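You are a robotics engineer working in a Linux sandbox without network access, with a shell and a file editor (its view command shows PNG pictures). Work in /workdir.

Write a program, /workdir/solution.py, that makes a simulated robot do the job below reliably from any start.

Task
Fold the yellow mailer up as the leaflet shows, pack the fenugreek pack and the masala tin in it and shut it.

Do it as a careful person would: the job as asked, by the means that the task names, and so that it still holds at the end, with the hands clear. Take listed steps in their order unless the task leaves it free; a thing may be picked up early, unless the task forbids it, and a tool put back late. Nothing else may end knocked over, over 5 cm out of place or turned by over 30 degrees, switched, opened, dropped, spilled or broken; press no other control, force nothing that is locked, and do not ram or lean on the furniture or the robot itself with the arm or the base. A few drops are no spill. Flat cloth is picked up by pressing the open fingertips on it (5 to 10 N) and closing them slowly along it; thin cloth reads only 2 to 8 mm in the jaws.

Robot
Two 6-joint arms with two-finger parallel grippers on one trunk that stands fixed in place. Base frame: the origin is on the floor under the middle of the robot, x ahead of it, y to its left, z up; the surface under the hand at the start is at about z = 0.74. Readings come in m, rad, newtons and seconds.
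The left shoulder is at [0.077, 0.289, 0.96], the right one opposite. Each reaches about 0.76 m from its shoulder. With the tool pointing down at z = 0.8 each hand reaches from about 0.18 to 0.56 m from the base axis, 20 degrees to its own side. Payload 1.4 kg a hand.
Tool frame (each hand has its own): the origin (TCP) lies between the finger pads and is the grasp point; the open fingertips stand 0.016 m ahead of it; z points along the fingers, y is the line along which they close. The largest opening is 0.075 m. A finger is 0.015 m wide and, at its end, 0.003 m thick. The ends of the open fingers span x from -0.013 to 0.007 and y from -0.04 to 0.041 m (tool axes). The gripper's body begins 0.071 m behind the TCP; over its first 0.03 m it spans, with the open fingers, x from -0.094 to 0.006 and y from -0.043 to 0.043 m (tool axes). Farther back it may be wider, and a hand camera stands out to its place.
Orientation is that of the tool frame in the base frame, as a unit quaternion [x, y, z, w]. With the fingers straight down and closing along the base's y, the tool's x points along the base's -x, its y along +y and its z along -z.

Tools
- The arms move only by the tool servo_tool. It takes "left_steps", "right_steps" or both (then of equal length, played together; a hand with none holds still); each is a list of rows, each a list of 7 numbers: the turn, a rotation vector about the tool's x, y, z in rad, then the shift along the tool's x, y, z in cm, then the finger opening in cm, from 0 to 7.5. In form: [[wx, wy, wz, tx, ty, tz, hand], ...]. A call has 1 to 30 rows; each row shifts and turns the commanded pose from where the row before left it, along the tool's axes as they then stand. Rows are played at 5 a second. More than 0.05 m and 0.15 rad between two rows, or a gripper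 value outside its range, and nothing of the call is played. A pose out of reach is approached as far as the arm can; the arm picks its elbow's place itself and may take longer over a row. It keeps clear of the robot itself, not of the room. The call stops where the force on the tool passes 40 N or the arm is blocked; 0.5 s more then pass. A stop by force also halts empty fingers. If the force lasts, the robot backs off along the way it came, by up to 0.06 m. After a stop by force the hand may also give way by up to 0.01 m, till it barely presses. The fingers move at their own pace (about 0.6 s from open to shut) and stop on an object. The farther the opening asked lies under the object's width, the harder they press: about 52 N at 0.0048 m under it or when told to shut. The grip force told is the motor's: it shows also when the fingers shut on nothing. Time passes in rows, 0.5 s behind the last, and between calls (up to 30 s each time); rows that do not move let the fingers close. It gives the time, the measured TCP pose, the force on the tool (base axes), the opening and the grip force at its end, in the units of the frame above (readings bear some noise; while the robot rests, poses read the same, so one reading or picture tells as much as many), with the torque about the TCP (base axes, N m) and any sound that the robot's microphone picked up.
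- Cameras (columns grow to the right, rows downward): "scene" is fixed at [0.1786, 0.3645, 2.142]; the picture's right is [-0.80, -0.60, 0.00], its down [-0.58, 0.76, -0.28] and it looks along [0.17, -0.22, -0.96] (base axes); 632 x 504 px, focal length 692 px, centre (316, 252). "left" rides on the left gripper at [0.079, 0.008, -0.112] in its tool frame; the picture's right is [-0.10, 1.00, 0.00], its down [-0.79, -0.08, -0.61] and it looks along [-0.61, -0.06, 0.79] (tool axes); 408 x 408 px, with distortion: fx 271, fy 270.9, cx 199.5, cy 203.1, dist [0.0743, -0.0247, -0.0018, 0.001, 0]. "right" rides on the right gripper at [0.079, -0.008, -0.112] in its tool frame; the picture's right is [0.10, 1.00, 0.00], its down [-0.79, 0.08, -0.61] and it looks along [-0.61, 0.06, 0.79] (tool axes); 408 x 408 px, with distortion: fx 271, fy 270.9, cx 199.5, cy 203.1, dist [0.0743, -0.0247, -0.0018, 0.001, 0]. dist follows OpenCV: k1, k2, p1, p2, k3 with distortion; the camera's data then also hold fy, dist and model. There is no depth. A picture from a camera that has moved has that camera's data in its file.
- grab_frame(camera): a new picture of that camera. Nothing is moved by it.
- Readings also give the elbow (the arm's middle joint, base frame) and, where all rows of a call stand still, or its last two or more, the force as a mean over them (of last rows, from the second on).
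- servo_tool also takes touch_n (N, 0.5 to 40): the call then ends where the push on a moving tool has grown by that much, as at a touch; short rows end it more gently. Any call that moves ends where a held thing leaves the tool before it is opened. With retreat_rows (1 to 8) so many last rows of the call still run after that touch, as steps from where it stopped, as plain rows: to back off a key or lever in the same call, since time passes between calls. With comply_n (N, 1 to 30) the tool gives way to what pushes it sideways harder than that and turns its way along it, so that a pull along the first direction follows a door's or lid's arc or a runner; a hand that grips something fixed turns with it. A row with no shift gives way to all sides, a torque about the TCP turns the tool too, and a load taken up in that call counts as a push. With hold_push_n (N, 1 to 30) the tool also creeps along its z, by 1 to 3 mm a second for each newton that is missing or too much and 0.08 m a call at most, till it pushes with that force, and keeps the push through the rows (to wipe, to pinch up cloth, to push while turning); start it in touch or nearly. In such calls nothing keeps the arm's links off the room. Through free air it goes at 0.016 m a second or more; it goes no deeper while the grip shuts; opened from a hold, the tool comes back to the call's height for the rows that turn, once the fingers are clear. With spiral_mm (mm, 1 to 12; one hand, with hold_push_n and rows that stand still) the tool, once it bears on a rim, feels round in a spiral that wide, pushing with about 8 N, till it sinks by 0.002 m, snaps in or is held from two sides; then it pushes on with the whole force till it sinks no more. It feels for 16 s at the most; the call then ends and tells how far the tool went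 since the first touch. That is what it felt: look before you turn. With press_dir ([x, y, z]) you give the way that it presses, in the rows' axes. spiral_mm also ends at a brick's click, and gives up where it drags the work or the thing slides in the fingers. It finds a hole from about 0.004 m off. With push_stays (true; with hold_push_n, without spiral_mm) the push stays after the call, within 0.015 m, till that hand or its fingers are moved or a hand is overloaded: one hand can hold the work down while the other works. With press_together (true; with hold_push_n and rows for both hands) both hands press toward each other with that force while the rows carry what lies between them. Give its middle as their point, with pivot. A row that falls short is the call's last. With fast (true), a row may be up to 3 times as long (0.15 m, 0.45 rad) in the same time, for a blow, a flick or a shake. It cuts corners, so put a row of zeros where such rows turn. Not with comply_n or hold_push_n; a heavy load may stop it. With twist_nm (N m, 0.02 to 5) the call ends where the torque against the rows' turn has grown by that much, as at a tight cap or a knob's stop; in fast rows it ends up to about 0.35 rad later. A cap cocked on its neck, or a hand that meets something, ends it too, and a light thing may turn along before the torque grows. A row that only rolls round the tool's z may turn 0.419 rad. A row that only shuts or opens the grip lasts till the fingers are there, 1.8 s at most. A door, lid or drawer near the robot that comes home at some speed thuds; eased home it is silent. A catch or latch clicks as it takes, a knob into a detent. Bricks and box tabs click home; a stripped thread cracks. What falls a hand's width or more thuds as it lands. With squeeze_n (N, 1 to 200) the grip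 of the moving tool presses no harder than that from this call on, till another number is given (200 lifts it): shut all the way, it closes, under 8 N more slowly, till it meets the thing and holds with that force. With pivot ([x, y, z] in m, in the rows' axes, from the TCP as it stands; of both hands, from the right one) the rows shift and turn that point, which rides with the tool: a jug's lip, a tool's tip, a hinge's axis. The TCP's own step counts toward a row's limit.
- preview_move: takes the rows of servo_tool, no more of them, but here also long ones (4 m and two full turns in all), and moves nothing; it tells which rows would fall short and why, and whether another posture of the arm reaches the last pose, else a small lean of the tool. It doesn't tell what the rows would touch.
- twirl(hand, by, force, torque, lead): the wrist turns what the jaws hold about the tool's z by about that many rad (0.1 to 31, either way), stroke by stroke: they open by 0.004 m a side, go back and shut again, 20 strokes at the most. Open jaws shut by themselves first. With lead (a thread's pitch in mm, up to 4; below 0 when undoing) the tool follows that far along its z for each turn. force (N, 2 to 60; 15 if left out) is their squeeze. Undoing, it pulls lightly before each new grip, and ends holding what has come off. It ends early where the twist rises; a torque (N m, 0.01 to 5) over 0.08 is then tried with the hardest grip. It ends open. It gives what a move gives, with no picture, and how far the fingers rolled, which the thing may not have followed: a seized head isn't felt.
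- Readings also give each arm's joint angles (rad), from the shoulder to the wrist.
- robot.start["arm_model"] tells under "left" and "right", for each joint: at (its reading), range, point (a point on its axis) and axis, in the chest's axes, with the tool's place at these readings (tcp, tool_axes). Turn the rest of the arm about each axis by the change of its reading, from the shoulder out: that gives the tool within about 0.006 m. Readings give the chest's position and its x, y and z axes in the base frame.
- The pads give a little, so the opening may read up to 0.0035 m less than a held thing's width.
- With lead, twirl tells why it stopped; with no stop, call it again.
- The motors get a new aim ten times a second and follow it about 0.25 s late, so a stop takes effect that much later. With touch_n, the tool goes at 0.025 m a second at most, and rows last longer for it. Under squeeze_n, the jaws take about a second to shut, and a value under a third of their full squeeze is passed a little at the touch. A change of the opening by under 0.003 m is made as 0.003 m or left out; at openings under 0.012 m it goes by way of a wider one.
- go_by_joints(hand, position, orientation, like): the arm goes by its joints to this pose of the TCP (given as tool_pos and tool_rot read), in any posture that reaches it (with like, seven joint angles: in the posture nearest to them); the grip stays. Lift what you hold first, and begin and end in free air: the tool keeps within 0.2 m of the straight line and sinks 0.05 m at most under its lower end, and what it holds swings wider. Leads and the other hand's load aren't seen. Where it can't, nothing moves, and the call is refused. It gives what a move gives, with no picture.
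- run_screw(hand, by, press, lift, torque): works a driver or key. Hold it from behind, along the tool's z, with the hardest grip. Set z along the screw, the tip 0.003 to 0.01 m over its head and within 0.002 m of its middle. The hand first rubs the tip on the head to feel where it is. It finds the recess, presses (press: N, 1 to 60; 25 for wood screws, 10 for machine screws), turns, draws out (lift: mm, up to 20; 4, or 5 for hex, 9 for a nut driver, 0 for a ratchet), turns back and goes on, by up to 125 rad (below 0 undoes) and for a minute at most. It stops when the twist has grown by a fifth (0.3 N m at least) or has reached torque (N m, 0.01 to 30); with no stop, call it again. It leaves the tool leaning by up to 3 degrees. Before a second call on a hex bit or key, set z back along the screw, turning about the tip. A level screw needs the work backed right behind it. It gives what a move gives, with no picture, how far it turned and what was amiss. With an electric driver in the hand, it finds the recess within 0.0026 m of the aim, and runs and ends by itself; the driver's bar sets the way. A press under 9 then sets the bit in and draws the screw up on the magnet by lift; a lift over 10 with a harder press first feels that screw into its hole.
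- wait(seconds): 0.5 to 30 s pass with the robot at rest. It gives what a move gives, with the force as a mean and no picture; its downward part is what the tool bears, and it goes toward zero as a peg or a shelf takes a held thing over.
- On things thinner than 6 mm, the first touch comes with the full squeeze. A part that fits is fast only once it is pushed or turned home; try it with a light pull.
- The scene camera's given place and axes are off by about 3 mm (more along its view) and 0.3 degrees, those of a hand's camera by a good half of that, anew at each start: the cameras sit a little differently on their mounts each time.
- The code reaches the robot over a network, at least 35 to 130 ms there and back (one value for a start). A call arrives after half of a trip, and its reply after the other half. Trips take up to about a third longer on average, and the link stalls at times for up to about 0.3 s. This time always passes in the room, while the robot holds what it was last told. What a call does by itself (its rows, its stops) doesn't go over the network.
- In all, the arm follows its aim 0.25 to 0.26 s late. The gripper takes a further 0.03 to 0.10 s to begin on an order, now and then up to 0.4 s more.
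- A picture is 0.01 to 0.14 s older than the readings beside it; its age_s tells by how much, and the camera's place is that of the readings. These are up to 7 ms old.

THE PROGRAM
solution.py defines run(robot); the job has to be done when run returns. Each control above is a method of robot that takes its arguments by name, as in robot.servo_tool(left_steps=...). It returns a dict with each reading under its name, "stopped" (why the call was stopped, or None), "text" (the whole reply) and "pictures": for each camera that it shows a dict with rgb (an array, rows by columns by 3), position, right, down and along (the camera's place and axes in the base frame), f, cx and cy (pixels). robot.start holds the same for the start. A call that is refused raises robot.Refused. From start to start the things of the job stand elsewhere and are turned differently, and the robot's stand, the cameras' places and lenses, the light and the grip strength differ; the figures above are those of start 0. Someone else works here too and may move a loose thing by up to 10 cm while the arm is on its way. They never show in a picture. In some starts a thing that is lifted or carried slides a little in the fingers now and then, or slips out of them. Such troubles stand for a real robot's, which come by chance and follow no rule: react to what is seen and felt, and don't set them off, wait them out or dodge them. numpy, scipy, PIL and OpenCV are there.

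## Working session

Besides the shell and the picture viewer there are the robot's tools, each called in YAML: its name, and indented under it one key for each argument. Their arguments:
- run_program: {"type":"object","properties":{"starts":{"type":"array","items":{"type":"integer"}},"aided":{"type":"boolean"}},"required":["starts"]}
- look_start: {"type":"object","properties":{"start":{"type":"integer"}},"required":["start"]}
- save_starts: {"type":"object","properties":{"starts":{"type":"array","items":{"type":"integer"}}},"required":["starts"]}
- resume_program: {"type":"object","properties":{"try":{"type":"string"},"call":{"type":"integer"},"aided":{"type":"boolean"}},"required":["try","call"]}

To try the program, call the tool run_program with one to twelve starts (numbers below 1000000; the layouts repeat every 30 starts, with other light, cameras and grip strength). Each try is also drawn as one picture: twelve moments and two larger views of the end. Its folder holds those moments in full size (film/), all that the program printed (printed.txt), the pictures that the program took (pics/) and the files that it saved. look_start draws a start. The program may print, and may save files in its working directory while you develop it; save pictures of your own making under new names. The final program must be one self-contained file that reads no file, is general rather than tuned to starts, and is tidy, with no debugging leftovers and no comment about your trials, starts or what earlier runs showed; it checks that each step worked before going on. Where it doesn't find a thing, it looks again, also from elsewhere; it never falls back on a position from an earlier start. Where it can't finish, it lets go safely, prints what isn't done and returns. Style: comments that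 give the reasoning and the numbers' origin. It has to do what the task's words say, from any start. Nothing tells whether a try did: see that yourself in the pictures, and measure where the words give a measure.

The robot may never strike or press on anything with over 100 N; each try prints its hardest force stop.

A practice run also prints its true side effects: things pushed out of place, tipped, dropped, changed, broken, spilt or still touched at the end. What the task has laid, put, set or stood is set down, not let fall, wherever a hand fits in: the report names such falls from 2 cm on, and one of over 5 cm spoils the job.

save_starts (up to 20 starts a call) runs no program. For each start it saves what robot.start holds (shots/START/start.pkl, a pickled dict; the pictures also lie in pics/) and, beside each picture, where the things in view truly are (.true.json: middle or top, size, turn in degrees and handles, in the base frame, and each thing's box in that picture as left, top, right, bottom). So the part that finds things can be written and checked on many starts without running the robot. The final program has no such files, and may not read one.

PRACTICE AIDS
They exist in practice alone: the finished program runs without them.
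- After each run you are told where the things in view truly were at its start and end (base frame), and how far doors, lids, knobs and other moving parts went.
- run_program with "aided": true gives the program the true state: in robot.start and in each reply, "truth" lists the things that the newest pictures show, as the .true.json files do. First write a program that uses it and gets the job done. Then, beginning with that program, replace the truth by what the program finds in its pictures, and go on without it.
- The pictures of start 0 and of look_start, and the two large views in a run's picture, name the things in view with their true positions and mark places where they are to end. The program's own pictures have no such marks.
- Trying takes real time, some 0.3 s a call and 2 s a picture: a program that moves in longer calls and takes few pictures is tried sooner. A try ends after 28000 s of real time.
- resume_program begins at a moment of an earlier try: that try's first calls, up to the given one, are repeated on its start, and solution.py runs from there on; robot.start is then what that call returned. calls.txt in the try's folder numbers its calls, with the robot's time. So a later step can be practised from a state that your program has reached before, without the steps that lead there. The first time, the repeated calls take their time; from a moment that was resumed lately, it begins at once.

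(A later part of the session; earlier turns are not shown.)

```bash
cd /workdir; cat src/d_sight.py
```

```text
# ---------------------------------------------------------------- pictures
def project(picture, local):
    """Pixels of points given in the camera's axes."""
    x, y = np.moveaxis(local[..., :2] / np.maximum(local[..., 2:], 1e-3), -1, 0)
    if picture.get('dist') is not None:
        k1, k2, p1, p2, k3 = picture['dist']
        r2 = np.minimum(x * x + y * y, 1.6)
        gain = 1 + k1 * r2 + k2 * r2 ** 2 + k3 * r2 ** 3
        x, y = x * gain + 2 * p1 * x * y + p2 * (r2 + 2 * x * x), y * gain + p1 * (r2 + 2 * y * y) + 2 * p2 * x * y
    return np.stack([picture['f'] * x + picture['cx'], picture.get('fy', picture['f']) * y + picture['cy']], -1)


def sample(image, pixels):
    pixels = np.asarray(pixels, np.float32).reshape(-1, pixels.shape[-2], 2)
    return cv2.remap(image, pixels, None, cv2.INTER_LINEAR)


def disc(radius):
    return cv2.getStructuringElement(cv2.MORPH_ELLIPSE, (2 * radius + 1,) * 2)


def camera_pose(picture):
    axes = Rotation.from_matrix(np.array([picture[key] for key in ('right', 'down', 'along')]).T).as_matrix()
    return frame(axes, np.array(picture['position']) * 1000)


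def hand_parts(opening):
    """Convex pieces of the hand, each as its corners."""
    sections = finger_points(opening).reshape(2, len(FINGER), 4, 3)
    return [finger[i:i + 2].reshape(-1, 3) for finger in sections for i in range(len(FINGER) - 1)] \
        + list(CORNERS.reshape(len(BLOCKS), 8, 3))


class View:
    """A picture with its camera's pose; seen is 1 where neither arm is in the way."""

    def __init__(self, picture, hands, rider=None):
        self.picture, self.pose, self.rider = picture, camera_pose(picture), rider
        if rider:
            self.pose = rider.pose() @ shift(rider.seat) @ inverse(rider.read_pose) @ self.pose
        self.colour = cv2.GaussianBlur(picture['rgb'].astype(np.float32), (0, 0), 0.6)
        red, green, blue = np.moveaxis(self.colour, -1, 0)
        self.yellow = np.clip((np.minimum(red, green * 1.25) - blue) / (np.maximum(red, green) * 0.6 + 90), 0, 1)
        hidden = np.zeros(red.shape, np.uint8)
        for hand in hands:
            parts = [moved(hand.pose(), part) for part in [hand.load] + hand_parts(hand.width)]
            if hand is rider:
                parts = parts[:-len(BLOCKS) + 1]
                hidden[300:] = 1
            else:
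                joints = hand.placed(hand.q)[1]
                ball = unit(lattice(-np.ones(3), np.ones(3), 0.7)) * 55
                parts += [np.vstack([a + ball, b + ball]) for a, b in zip(joints, joints[1:])]
            for part in parts:
                local = moved(inverse(self.pose), part)
                local = local[local[:, 2] > 15]
                if len(local):
                    cv2.fillConvexPoly(hidden, cv2.convexHull(project(picture, local).round().astype(np.int32)), 1)
        self.seen = 1 - cv2.dilate(hidden, disc(7 if rider else 4)).astype(np.float32)
        self.card = ((self.yellow - 0.33) * 8).clip(-1, 1) * self.seen
        self.layers = np.dstack([self.yellow, np.log(red + green + 30), self.seen])
        self.pivot = (rider.pose() if rider else self.pose)[:3, 3]
        self.doubt = rider.spread() if rider else np.eye(6) / 1e6

    def pixels(self, points):
        return project(self.picture, moved(inverse(self.pose), points))


def fingertip(view, near):
    """Pixel of the dark point that juts up into a light patch of the picture, or None."""
    (x, y), zoom = near.round().astype(int), 4
    patch = cv2.resize(view.picture['rgb'][y - 16:y + 24, x - 16:x + 16, :2].mean(-1).astype(np.float32), None,
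                       fx=zoom, fy=zoom, interpolation=cv2.INTER_CUBIC)
    dark, light = np.percentile(patch, 3), np.median(patch[:20])
    mask = cv2.morphologyEx((patch < (dark + light) / 2).astype(np.uint8), cv2.MORPH_OPEN, np.ones((7, 7), np.uint8))
    labels = cv2.connectedComponents(mask)[1]
    rows, columns = np.nonzero(labels == np.bincount(labels[-1], minlength=2)[1:].argmax() + 1)
    if light - dark < 50 or not len(rows) or rows.min() < 2:
        return None
    return np.array([x - 16.5 + (columns[rows < rows.min() + 4 * zoom].mean() + 0.5) / zoom, y - 16.5 + rows.min() / zoom])


def seat_of(view):
    """How far a hand's camera sits from its given place (tool axes), by where it sees the open fingertips; or None."""
    hand = view.rider
    mount = inverse(hand.read_pose) @ camera_pose(view.picture)
    tips = np.array([(6.5, s * (hand.width / 2 + 1.5), 15.3) for s in (-1, 1)])

    def pixels(seat):
        return project(view.picture, moved(inverse(mount), tips - seat))

    found = [fingertip(view, near) for near in pixels(np.zeros(3))]
    if any(one is None for one in found):
        return None
    fit = least_squares(lambda seat: (pixels(seat) - found).ravel(), np.zeros(3))
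    return fit.x if abs(fit.fun).max() < 1.2 and abs(fit.x).max() < 7 else None


# ---------------------------------------------------------------- the table
CELL, FIRST_CELL = 4, np.array([100, -700])
CELLS = np.stack(np.meshgrid(np.arange(100, 900, CELL), np.arange(-700, 800, CELL), indexing='ij'), -1)


def from_above(view, image, height=0):
    return sample(image, view.pixels(flat(CELLS) + (TABLE + height) * Z))


def cell_of(points):
    index = np.round((points[..., :2] - FIRST_CELL) / CELL).astype(int)
    return tuple(np.moveaxis(np.clip(index, 0, np.array(CELLS.shape[:2]) - 1), -1, 0))


def footprint(outlines, place, shape=CELLS.shape[:2], first=FIRST_CELL):
    mask = np.zeros(shape, np.uint8)
    for outline in outlines:
        corners = (moved(lying(*place), flat(outline))[:, 1::-1] - first[::-1]) / CELL
        cv2.fillConvexPoly(mask, np.round(corners * 16).astype(np.int32), 1, shift=4)
    return mask


def best_match(image, outlines, holes, yaws):
    """(score, place) of the shape that is most like 1 in an image from above, with -1 in its holes and around it."""
    half, best = int(np.linalg.norm(np.vstack(outlines), axis=1).max() / CELL) + 5, (-1, None)
    image = np.pad(image, half)
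    for yaw in yaws:
        whole, hole = (footprint(shapes, (0, 0, yaw), (2 * half + 1,) * 2, np.full(2, -half * CELL)).astype(np.float32)
                       for shapes in (outlines, holes))
        inner = whole - hole
        around = cv2.dilate(whole, disc(3)) - inner
        pattern = (inner / inner.sum() - around / around.sum()) / 2
        _, score, _, (j, i) = cv2.minMaxLoc(cv2.matchTemplate(image, pattern, cv2.TM_CCORR))
        best = max(best, (score, (*CELLS[i, j], yaw)))
    return best[0], np.array(best[1], float)


def find_blank(view):
    return best_match(from_above(view, view.card), list(OUTLINE.values()), [], range(-180, 180, 4))


def rectangle(length, width):
    return np.array([(-1, -1), (1, -1), (1, 1), (-1, 1)]) * (length, width) / 2


PACK, TIN = 'fenugreek pack', 'masala tin'
# Length, width and height; the white label's length and width; weights of log red, green and blue that pick out the colour.
ITEMS = {PACK: ((110, 54, 18), (92, 37), [(-1, 1, 0), (0, 2, -2)]), TIN: ((85, 52, 18), (68, 34), [(1, -2, 1), (1, 0, -1)])}
BOARD = 9
SURE = 0.25


def hue(view, name):
    """1 where a picture has an item's colour, -1 where it has not."""
    shade = np.log(view.colour + 10)
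    light = (view.colour.min(-1) > 70) & (view.yellow < 0.2)
    grey = np.median(shade[light], axis=0) if light.any() else 0
    return (((shade - grey) @ np.float32(ITEMS[name][2]).T).min(-1) * 6 - 1).clip(-1, 1)


def find_item(view, name, foot=BOARD):
    size, label, _ = ITEMS[name]
    image = from_above(view, hue(view, name) * view.seen, foot + size[2])
    return best_match(image, [rectangle(*size[:2])], [rectangle(*label)], range(-90, 90, 6))


class Ground:
    """Where the table ends in front, where it is free, and how high the things on it may stand."""

    def __init__(self, view, box, items):
        blank = cv2.dilate(footprint(OUTLINE.values(), place_of(box)), disc(3))
        known = from_above(view, view.seen) > 0.99
        colour = cv2.GaussianBlur(np.log(from_above(view, view.colour) + 10), (0, 0), 1)
        tint = colour - np.median(colour[known & (cv2.dilate(blank, disc(6)) > blank)], axis=0)
        # The bare table changes only slowly in brightness, under soft shadows, and hardly at all in tint.
        busy = (np.hypot(*np.gradient(colour.mean(-1))) > 0.04) | (np.ptp(tint, axis=-1) > 0.25)
        plain = cv2.morphologyEx((known & ~busy) | blank, cv2.MORPH_OPEN, disc(3))
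        labels = cv2.connectedComponents(plain, connectivity=4)[1]
        free = labels == labels[cell_of(box[:3, 3])]
        bright = free & (tint.mean(-1) > -0.4)
        first = bright.argmax(0)
        columns = np.flatnonzero(bright.any(0) & known[np.maximum(first - 5, 0), range(len(first))])
        self.edge = min(np.percentile(np.r_[CELLS[first[columns], 0, 0], box[0, 3]], 30) - 8, box[0, 3] - 90)
        front = CELLS[..., 0] < self.edge + 25
        margin = cv2.distanceTransform((free | front).astype(np.uint8), cv2.DIST_L2, 3) * CELL
        things = cv2.morphologyEx((known & busy & ~free & ~front).astype(np.uint8), cv2.MORPH_CLOSE, disc(5))
        # The board with what lies on it stands 27 mm high, cloths and the leaflet's lower part up to 120 mm.
        low = np.min([np.linalg.norm(CELLS - place[:2], axis=-1) for place in items], 0, initial=999) < 135
        self.roof = np.where(margin > 3, -99, np.where(low, 42, 999))
        self.height = cv2.dilate(cv2.morphologyEx(things, cv2.MORPH_OPEN, disc(3)) * np.where(low, 28, 120).astype(np.uint8), disc(2))

    def above(self, points):
        """How far points lie above the things on the table."""
        height = self.height[cell_of(points)]
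        return np.where(height > 0, points[..., 2] - TABLE - height, 99)

    def bears(self, box, angles):
        """Whether the box can lie there: its floor on the table and all of it clear of other things."""
        points = moved(box, cloud(angles)[::3])
        corners = moved(box, flat(OUTLINE['floor']))
        return (corners[..., 0].min(-1) > self.edge - 10) & (points[..., 2] - TABLE > self.roof[cell_of(points)]).all(-1)


# ---------------------------------------------------------------- fitting the box to pictures
SLOTS = [anticlockwise([(s * 94, t * 18), (s * 100, t * 18), (s * 100, t * 45), (s * 94, t * 45)])[::-1]
         for s in (1, -1) for t in (1, -1)]


def lineage(name):
    return [name] + lineage(PANELS[name][0]) if name else []


def edge_table():
    """Points on the panels' outlines, their outward normals, their panels and the panel joined there (-1: cut edge)."""
    rows = []
    for name, outline in [*OUTLINE.items(), *(('floor', slot) for slot in SLOTS)]:
        for point, normal in zip(*rim(outline, 5)):
            u, v = abs(point[0]), point[1]
            # The thumb notch and the locking tabs are not in the outlines.
            if (u < 12 and v < -120) or (u > 234 and 16 < abs(v) < 47):
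                continue
            joined = [INDEX[to] for to in NAMES if to != name and outside(to, point + normal) < 0]
            rows.append((point, normal, INDEX[name], (joined + [-1])[0] if outline is OUTLINE[name] else -1))
    return [np.array(column) for column in zip(*rows)]


EDGE_POINT, EDGE_NORMAL, EDGE_PANEL, EDGE_JOINED = edge_table()
RIDES_ON = np.array([[to in lineage(name) for to in NAMES] for name in NAMES])
CREASE_POINT, _, CREASE_AXIS = map(np.array, zip(*[crease(name) for name in NAMES]))


PANEL_CORNERS = np.array([flat(OUTLINE[name][np.minimum(range(8), len(OUTLINE[name]) - 1)]) for name in NAMES])


def first_hit(panels, eye, rays):
    """For each ray, the panel that it meets first (-1: none) and how far away."""
    far = np.full((len(NAMES) + 1, len(rays)), 1e6, np.float32)
    for i, name in enumerate(NAMES):
        start, way = moved(inverse(panels[i]), eye), rays @ panels[i, :3, :3]
        run = (HALF * np.sign(start[2]) - start[2]) / (way[:, 2] + 1e-9)
        far[i + 1] = np.where((run > 0) & (outside(name, start + way * run[:, None]) < 0), run, 2e6)
    return far.argmin(0) - 1, far.min(0)


class Fit:
    """The box's place, its creases' angles and the errors of the cameras' poses, fitted to the card's edges.
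    x holds them in this order, the errors as a turn (degrees) about each view's pivot and a shift (mm)."""

    def __init__(self, views, place, angles):
        self.views = views
        self.prior = np.r_[place, [angles.get(name, 0) for name in NAMES], np.zeros(6 * len(views))]
        self.x = self.prior.copy()

    def error(self, k):
        return slice(3 + len(NAMES) + 6 * k, 9 + len(NAMES) + 6 * k)

    def angles(self):
        return dict(zip(NAMES, self.x[3:].tolist()))

    def panels(self):
        return lying(*self.x[:3]) @ folded(self.angles())

    def camera(self, k):
        view, error = self.views[k], self.x[self.error(k)]
        return shift(view.pivot + error[3:]) @ frame(from_rotvec(np.radians(error[:3]))) @ shift(-view.pivot) @ view.pose

    def edges(self, k, panels):
        """The edges that a view should show: their panels, their points on the face turned to the camera, the way
        out across them, and whether more card lies beyond."""
        view, camera = self.views[k], self.camera(k)
        eye, normals = camera[:3, 3], panels[:, :3, 2]
        face = np.sign(((eye - panels[:, :3, 3]) * normals).sum(1))
        spots = EDGE_POINT + np.outer(face[EDGE_PANEL], HALF * Z)
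        rays = unit(carried(panels, EDGE_PANEL, spots) - eye)
        local = rays @ camera[:3, :3]
        some = np.flatnonzero((local[:, 2] > 0.55) & (abs((rays * normals[EDGE_PANEL]).sum(1)) > 0.05)
                              & (sample(view.seen, project(view.picture, local)[None])[0] > 0.9))
        rays, own, joined = rays[some], EDGE_PANEL[some], EDGE_JOINED[some]
        outward = (panels[own, :3, :3] @ EDGE_NORMAL[some, :, None])[..., 0]
        across = unit(np.cross(np.cross(normals[own], outward), rays))
        across *= np.sign((across * outward).sum(1, keepdims=True))
        steps = np.array([-0.6, 1.2, 3])[:, None, None] / view.picture['f']
        inner, near, beyond = first_hit(panels, eye, (rays + across * steps).reshape(-1, 3))[0].reshape(3, -1)
        # Between panels that lie nearly parallel there is no step in the shading.
        alike = (beyond >= 0) & (abs((normals[own] * normals[beyond]).sum(1)) > cos(22))
        good = (inner == own) & ((near == beyond) | (near < 0)) & ~alike & ~((joined == beyond) & (joined > own))
        return own[good], spots[some][good], across[good], beyond[good] >= 0

    def measure(self, k, panels, edges, reach):
        """Where the picture has these edges (pixels outward), how clear they are there (0 to 1), and how many pixels
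        a millimetre in each direction makes."""
        view, back, (own, spots, across, inside) = self.views[k], inverse(self.camera(k)), edges
        points = carried(panels, own, spots)
        pixels, *nudged = project(view.picture, moved(back, points + np.vstack([np.zeros(3), np.eye(3)])[:, None]))
        rates = np.stack([one - pixels for one in nudged], 1)
        normal = unit((rates * across[..., None]).sum(1))
        steps = np.arange(-reach - 1.5, reach + 1.6, 0.5)
        yellow, shade, seen = np.moveaxis(sample(view.layers, pixels[:, None] + normal[:, None] * steps[:, None]), -1, 0)
        step = np.where(inside[:, None], abs(shade[:, :-4] - shade[:, 4:]) / 0.12 * (np.maximum(yellow[:, :-4], yellow[:, 4:]) > 0.3),
                        (yellow[:, :-4] - yellow[:, 4:]) / 0.2 * (yellow[:, 4:] < 0.45))
        step *= (seen[:, :-4] > 0.9) & (seen[:, 4:] > 0.9)
        before, here, after, steps = step[:, :-2], step[:, 1:-1], step[:, 2:], steps[3:-3]
        peaks = np.where((here >= before) & (here >= after), np.minimum(here, 1.5 + 0.1 * here), 0)
        rows, best = np.arange(len(own)), (peaks * np.exp(-0.5 * (steps / reach) ** 2)).argmax(1)
        a, b, c = before[rows, best], here[rows, best], after[rows, best]
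        found = steps[best] + 0.5 * np.clip(0.5 * (a - c) / np.minimum(a - 2 * b + c, -1e-6), -1, 1)
        return found, np.clip(peaks[rows, best] * 1.6 - 0.6, 0, 1), (rates * normal[:, None]).sum(-1), points

    def slopes(self, k, panels, own, rate, points):
        """How many pixels outward each edge point moves for each entry of x."""
        slopes, moment = np.zeros((len(own), len(self.x))), np.cross(points, rate)
        hinges, axes = carried(panels, np.arange(len(NAMES)), CREASE_POINT), (panels[:, :3, :3] @ CREASE_AXIS[..., None])[..., 0]
        slopes[:, :2] = rate[:, :2]
        slopes[:, 2] = np.radians(np.cross(points - lying(*self.x[:3])[:3, 3], rate)[:, 2])
        slopes[:, 3:3 + len(NAMES)] = np.radians(moment @ axes.T - rate @ np.cross(axes, hinges).T) * RIDES_ON[own]
        slopes[:, self.error(k)] = -np.c_[np.radians(np.cross(points - self.views[k].pivot, rate)), rate]
        return slopes

    def silhouette(self, k, panels):
        view = self.views[k]
        mask = np.zeros(view.card.shape, np.uint8)
        for corners in project(view.picture, moved(inverse(self.camera(k)) @ panels, PANEL_CORNERS)):
            cv2.fillConvexPoly(mask, np.round(corners.clip(-2000, 2000) * 16).astype(np.int32), 1, shift=4)
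        return mask

    def slide(self, far, turns):
        """Move the box to where its silhouette covers the most card in the first view; the nearer place wins a tie."""
        view, shape, best = self.views[0], folded(self.angles()), (-np.inf, None)
        middle, *nudged = view.pixels(lying(*self.x[:3])[:3, 3] + np.array([0 * X, X, Y]) + 30 * Z)
        rates = np.array(nudged) - middle
        pad = int(far * np.linalg.norm(rates, axis=1).max())
        card = np.pad(view.card, pad)
        ways = (np.stack(np.meshgrid(*[np.arange(-pad, pad + 1)] * 2), -1)) @ np.linalg.inv(rates)
        for by in turns:
            mask = self.silhouette(0, lying(*self.x[:3] + by * Z) @ shape)
            x, y, w, h = cv2.boundingRect(mask)
            if w and h:
                scores = cv2.matchTemplate(card[y:y + h + 2 * pad, x:x + w + 2 * pad], np.float32(mask[y:y + h, x:x + w]), cv2.TM_CCORR)
                scores -= 2 * np.linalg.norm(ways, axis=-1) + 4 * abs(by)
                best = max(best, (scores.max(), (*ways.reshape(-1, 2)[scores.argmax()], by)))
        if best[1]:
            self.x[:3] = self.prior[:3] = self.x[:3] + best[1]

    def support(self, k, panels):
        """Edge points that a view shows where they should be, less those that it does not."""
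        edges = self.edges(k, panels)
        if not len(edges[0]):
            return 0
        found, clear = self.measure(k, panels, edges, 3)[:2]
        return (2 * clear * np.exp(-0.5 * (found / 2) ** 2) - 0.8).sum()

    def scan(self, options, closely):
        """Take the best of some changes to the creases: by the card that the silhouettes cover, 20 pixels counting as
        much as an edge point, and if closely, among the likely ones by their edges too."""
        states = [self.angles()] + [{**self.angles(), **option} for option in options]
        shapes = [lying(*self.x[:3]) @ folded(state) for state in states]
        scores = np.array([sum(cv2.sumElems(view.card * self.silhouette(k, panels))[0] for k, view in enumerate(self.views))
                           for panels in shapes]) / 20
        scores[0] += 1
        likely = [i for i in np.argsort(-scores)[:16] if scores[i] > scores.max() - 40]
        if closely:
            scores[likely] += [sum(self.support(k, shapes[i]) for k in range(len(self.views))) for i in likely]
        creases = slice(3, 3 + len(NAMES))
        self.x[creases] = self.prior[creases] = list(states[max(likely, key=lambda i: scores[i])].values())

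    def mismatch(self, k):
        """The share of the silhouette in a view that shows no card, and the card right around it, as such a share."""
        card, mask = self.views[k].card, self.silhouette(k, self.panels())
        inside, around = cv2.erode(mask, disc(2)), cv2.dilate(mask, disc(12)) - cv2.dilate(mask, disc(2))
        return np.array([(card[inside > 0] < -0.5).sum(), (card[around > 0] > 0.5).sum()]) / (np.count_nonzero(card * inside) + 300)

    def quality(self, k=None):
        """The share of the edge points that the pictures, or one of them, show where the fit has them."""
        met = self.met if k is None else self.met[self.view_of == k]
        return met.sum() / (len(met) + 10)

    def found_error(self, k):
        """The error of a view's pose, and its covariance."""
        return self.x[self.error(k)], np.linalg.inv(self.sureness)[self.error(k), self.error(k)]

    def trust(self, spreads):
        """How far (mm, degrees) the place and the angles may lie from their priors."""
        self.weight = np.linalg.inv(block_diag(np.diag(np.square(spreads) + 1e-6), *(view.doubt for view in self.views)))
        return self

    def refine(self, reaches):
        """Draw the model's edges onto the pictures', searching less far each time."""
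        for turn_, reach in enumerate(reaches):
            panels = self.panels()
            if turn_ % 2 == 0:
                shown = [self.edges(k, panels) for k in range(len(self.views))]
            rows = []
            for k, edges in enumerate(shown):
                if len(edges[0]):
                    found, clear, rate, points = self.measure(k, panels, edges, reach)
                    # The card's outline is known to about half a millimetre, a picture's edge to a third of a pixel.
                    noise = np.hypot(max(0.35, reach / 6), np.linalg.norm(rate, axis=1) * 0.5) * np.where(edges[3], 1.5, 1)
                    rows.append((self.slopes(k, panels, edges[0], rate, points), found, clear, noise, np.full(len(found), k), edges[0]))
            if not rows:
                raise Trouble('the box is out of sight')
            slopes, found, clear, noise, self.view_of, self.panel_of = map(np.concatenate, zip(*rows))
            change = np.zeros(len(self.x))
            for slack in (4, 2, 1.5, 1.5):
                # Neighbouring points share their errors, so that some six of them count as one.
                trust = clear / (1 + ((found - slopes @ change) / noise / slack) ** 2) / noise ** 2 / 6
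                self.sureness = slopes.T @ (slopes * trust[:, None]) + self.weight
                change = np.linalg.solve(self.sureness, slopes.T @ (trust * found) + self.weight @ (self.prior - self.x))
            self.x = self.x + change
            self.miss = found - slopes @ change
            self.met = clear * (abs(self.miss) < 1 + 1.5 * noise)
        return self
```

```bash
cd /workdir; ls runs | tail -5; for d in runs/094*; do echo $d; grep -E "^    |!!|TROUBLE" $d/out.txt | cut -c1-150; done; sed -n 236,247p src/e_job.py; cat dev/dry.py dev/brief.py dev/ed.py
```

```text
092_start39
092_start40
092_start41
093_start39
094_start37
runs/094_start37
    k6 90.1 77.7 11.6 81.8 86.1 w17.0 lean 23 0
    press6 90.5 78.1 11.4 81.8 86.2 w17.0 lean 23 0
    press12 90.5 78.6 12.1 81.8 86.2 w17.0 lean 23 0
    press18 90.6 78.8 13.5 81.8 86.2 w17.4 lean 23 0
    k9 90.0 98.3 60.2 86.1 86.3 w31.3 lean -8 0
    squeezed 90.4 69.4 110.6 86.1 86.2 w9.3 lean -3 0
    pressed 90.4 69.5 110.5 86.1 86.2 w9.3 lean -3 0
    lean6 90.4 78.0 102.3 86.1 86.3 w12.1 lean -7 0
333 !! ['heard: click, click']
    lean12 90.4 80.9 99.5 86.1 86.3 w16.4 lean -12 2
    lean18 90.4 81.7 98.7 86.1 86.4 w21.1 lean -18 2
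    lean24 90.4 81.7 98.7 86.1 86.4 w26.4 lean -23 2
    back 90.4 83.9 96.5 87.0 86.5 w9.9 lean -4 2
    end 89.6 83.0 96.3 87.0 86.6 w29.8 lean -4 2
        self.move(hand, [(back, None, -6 * Z)], swing=0.07, hold=0, squeeze_n=28)
        self.move(hand, [back, (back, hand.width + 4)], hold=2)
        self.move(hand, [back @ shift(-14 * Z), (bite.pose(most - 30, 45), 75)], hold=0)
        self.expect({BACK: sprung(most)})
        self.review()

    def fold(self, name, path, entry, holds, back, press=0):
        """Pinch a panel and carry it through these states, then part of the way back."""
        work = pinch_ways(name, path, entry)
        hold = holds and holds(path)
        hand, i, j = self.plan(work, hold)
        helper = self.hands[other(hand.side)]
# dry run: an ideal robot; the card does not move
import sys,os,pickle,runpy,glob,time,numpy as np
os.makedirs('/tmp/dry%s'%sys.argv[1:2][0:1].__repr__().strip("[]'"),exist_ok=True); os.chdir('/tmp/dry%s'%sys.argv[1:2].__repr__().strip("[]'")); sys.path.insert(0,'/workdir')
from util import load
G=runpy.run_path('/workdir/solution.py'); st,tr=load(int(sys.argv[1]) if len(sys.argv)>1 else 19); st['truth']=[]; st['t']=999*int(os.environ.get('RES',0))
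class Rb:
    start=st; Refused=Exception; T=0
    def servo_tool(s,**k): s.T+=.2*len(k.get('left_steps') or k.get('right_steps'))+.7; return dict(st,t=s.T,stopped=None,text='t:')
    def wait(s,seconds): s.T+=seconds; return dict(st,t=s.T,stopped=None,text='t:')
    def grab_frame(s,camera): return {'pictures':{camera:None}}
def heard(s,r):
    for h in s.hands.values(): h.q=h.goal; h.read_pose=G['forward'](h.side,h.q)[0]; h.width=max(h.opening,3) if h.opening<30 or h.opening>74 else (54 if h.opening<44.5 else h.opening+6)
G['Rig'].heard=heard; G['Sight'].loud=False; G['Sight'].dry=True; rb=Rb(); t=time.time(); g=G['Job'](G['Spy'](rb))
g.robot.things={k:v for k,v in tr.items() if 'yellow' not in k}
try: G['main'](g); ok='dry ok'
except G["Trouble"] as e:
    import traceback; ok="TROUBLE %s"%e
print(''.join(l for l in open('out.txt') if '==' not in l and ' F ' not in l),end=''); print(ok,'%.0f s sim, %.0f s cpu'%(rb.T,time.time()-t))
import sys,re
o=[]
for l in open(sys.argv[1]):
    l=l.strip()
    if l.startswith('--'): w=l.split()[1:]; o.append(''.join(x[0] for x in w[:-1] if x!='not').upper()+(w[-1] if w[-1]!='0' else ''))
    elif l.startswith('drag'): o.append('>'+','.join(re.findall(r'-?\d+',l.split('] [')[1])))
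    elif l.startswith('plan'): o.append('(%s%s)'%(l.split()[2][0],l.split()[1][:-1]))
    elif l.startswith(('tilt','route','File','^','~')): pass
    else: o.append(l[:110]+';')
print(re.sub(r'( \S+ TROUBLE no way to get at it;){3,}',' NOWAY...',' '.join(o)).replace(' (','('))
def sub(f,a,b,n=1):
    s=open(f).read(); assert s.count(a)>=1,(f,a); open(f,'w').write(s.replace(a,b) if n==0 else s.replace(a,b,n))
def between(f,a,b,new):
    s=open(f).read(); i=s.index(a); j=s.index(b,i) if b else len(s); open(f,'w').write(s[:i]+new+s[j:])
A,B,C,D,E,F,XX='src/a_geometry.py','src/b_ways.py','src/c_motion.py','src/d_sight.py','src/e_job.py','dev/d_aid.py','dev/x.py'
W='src/d_watch.py'
```

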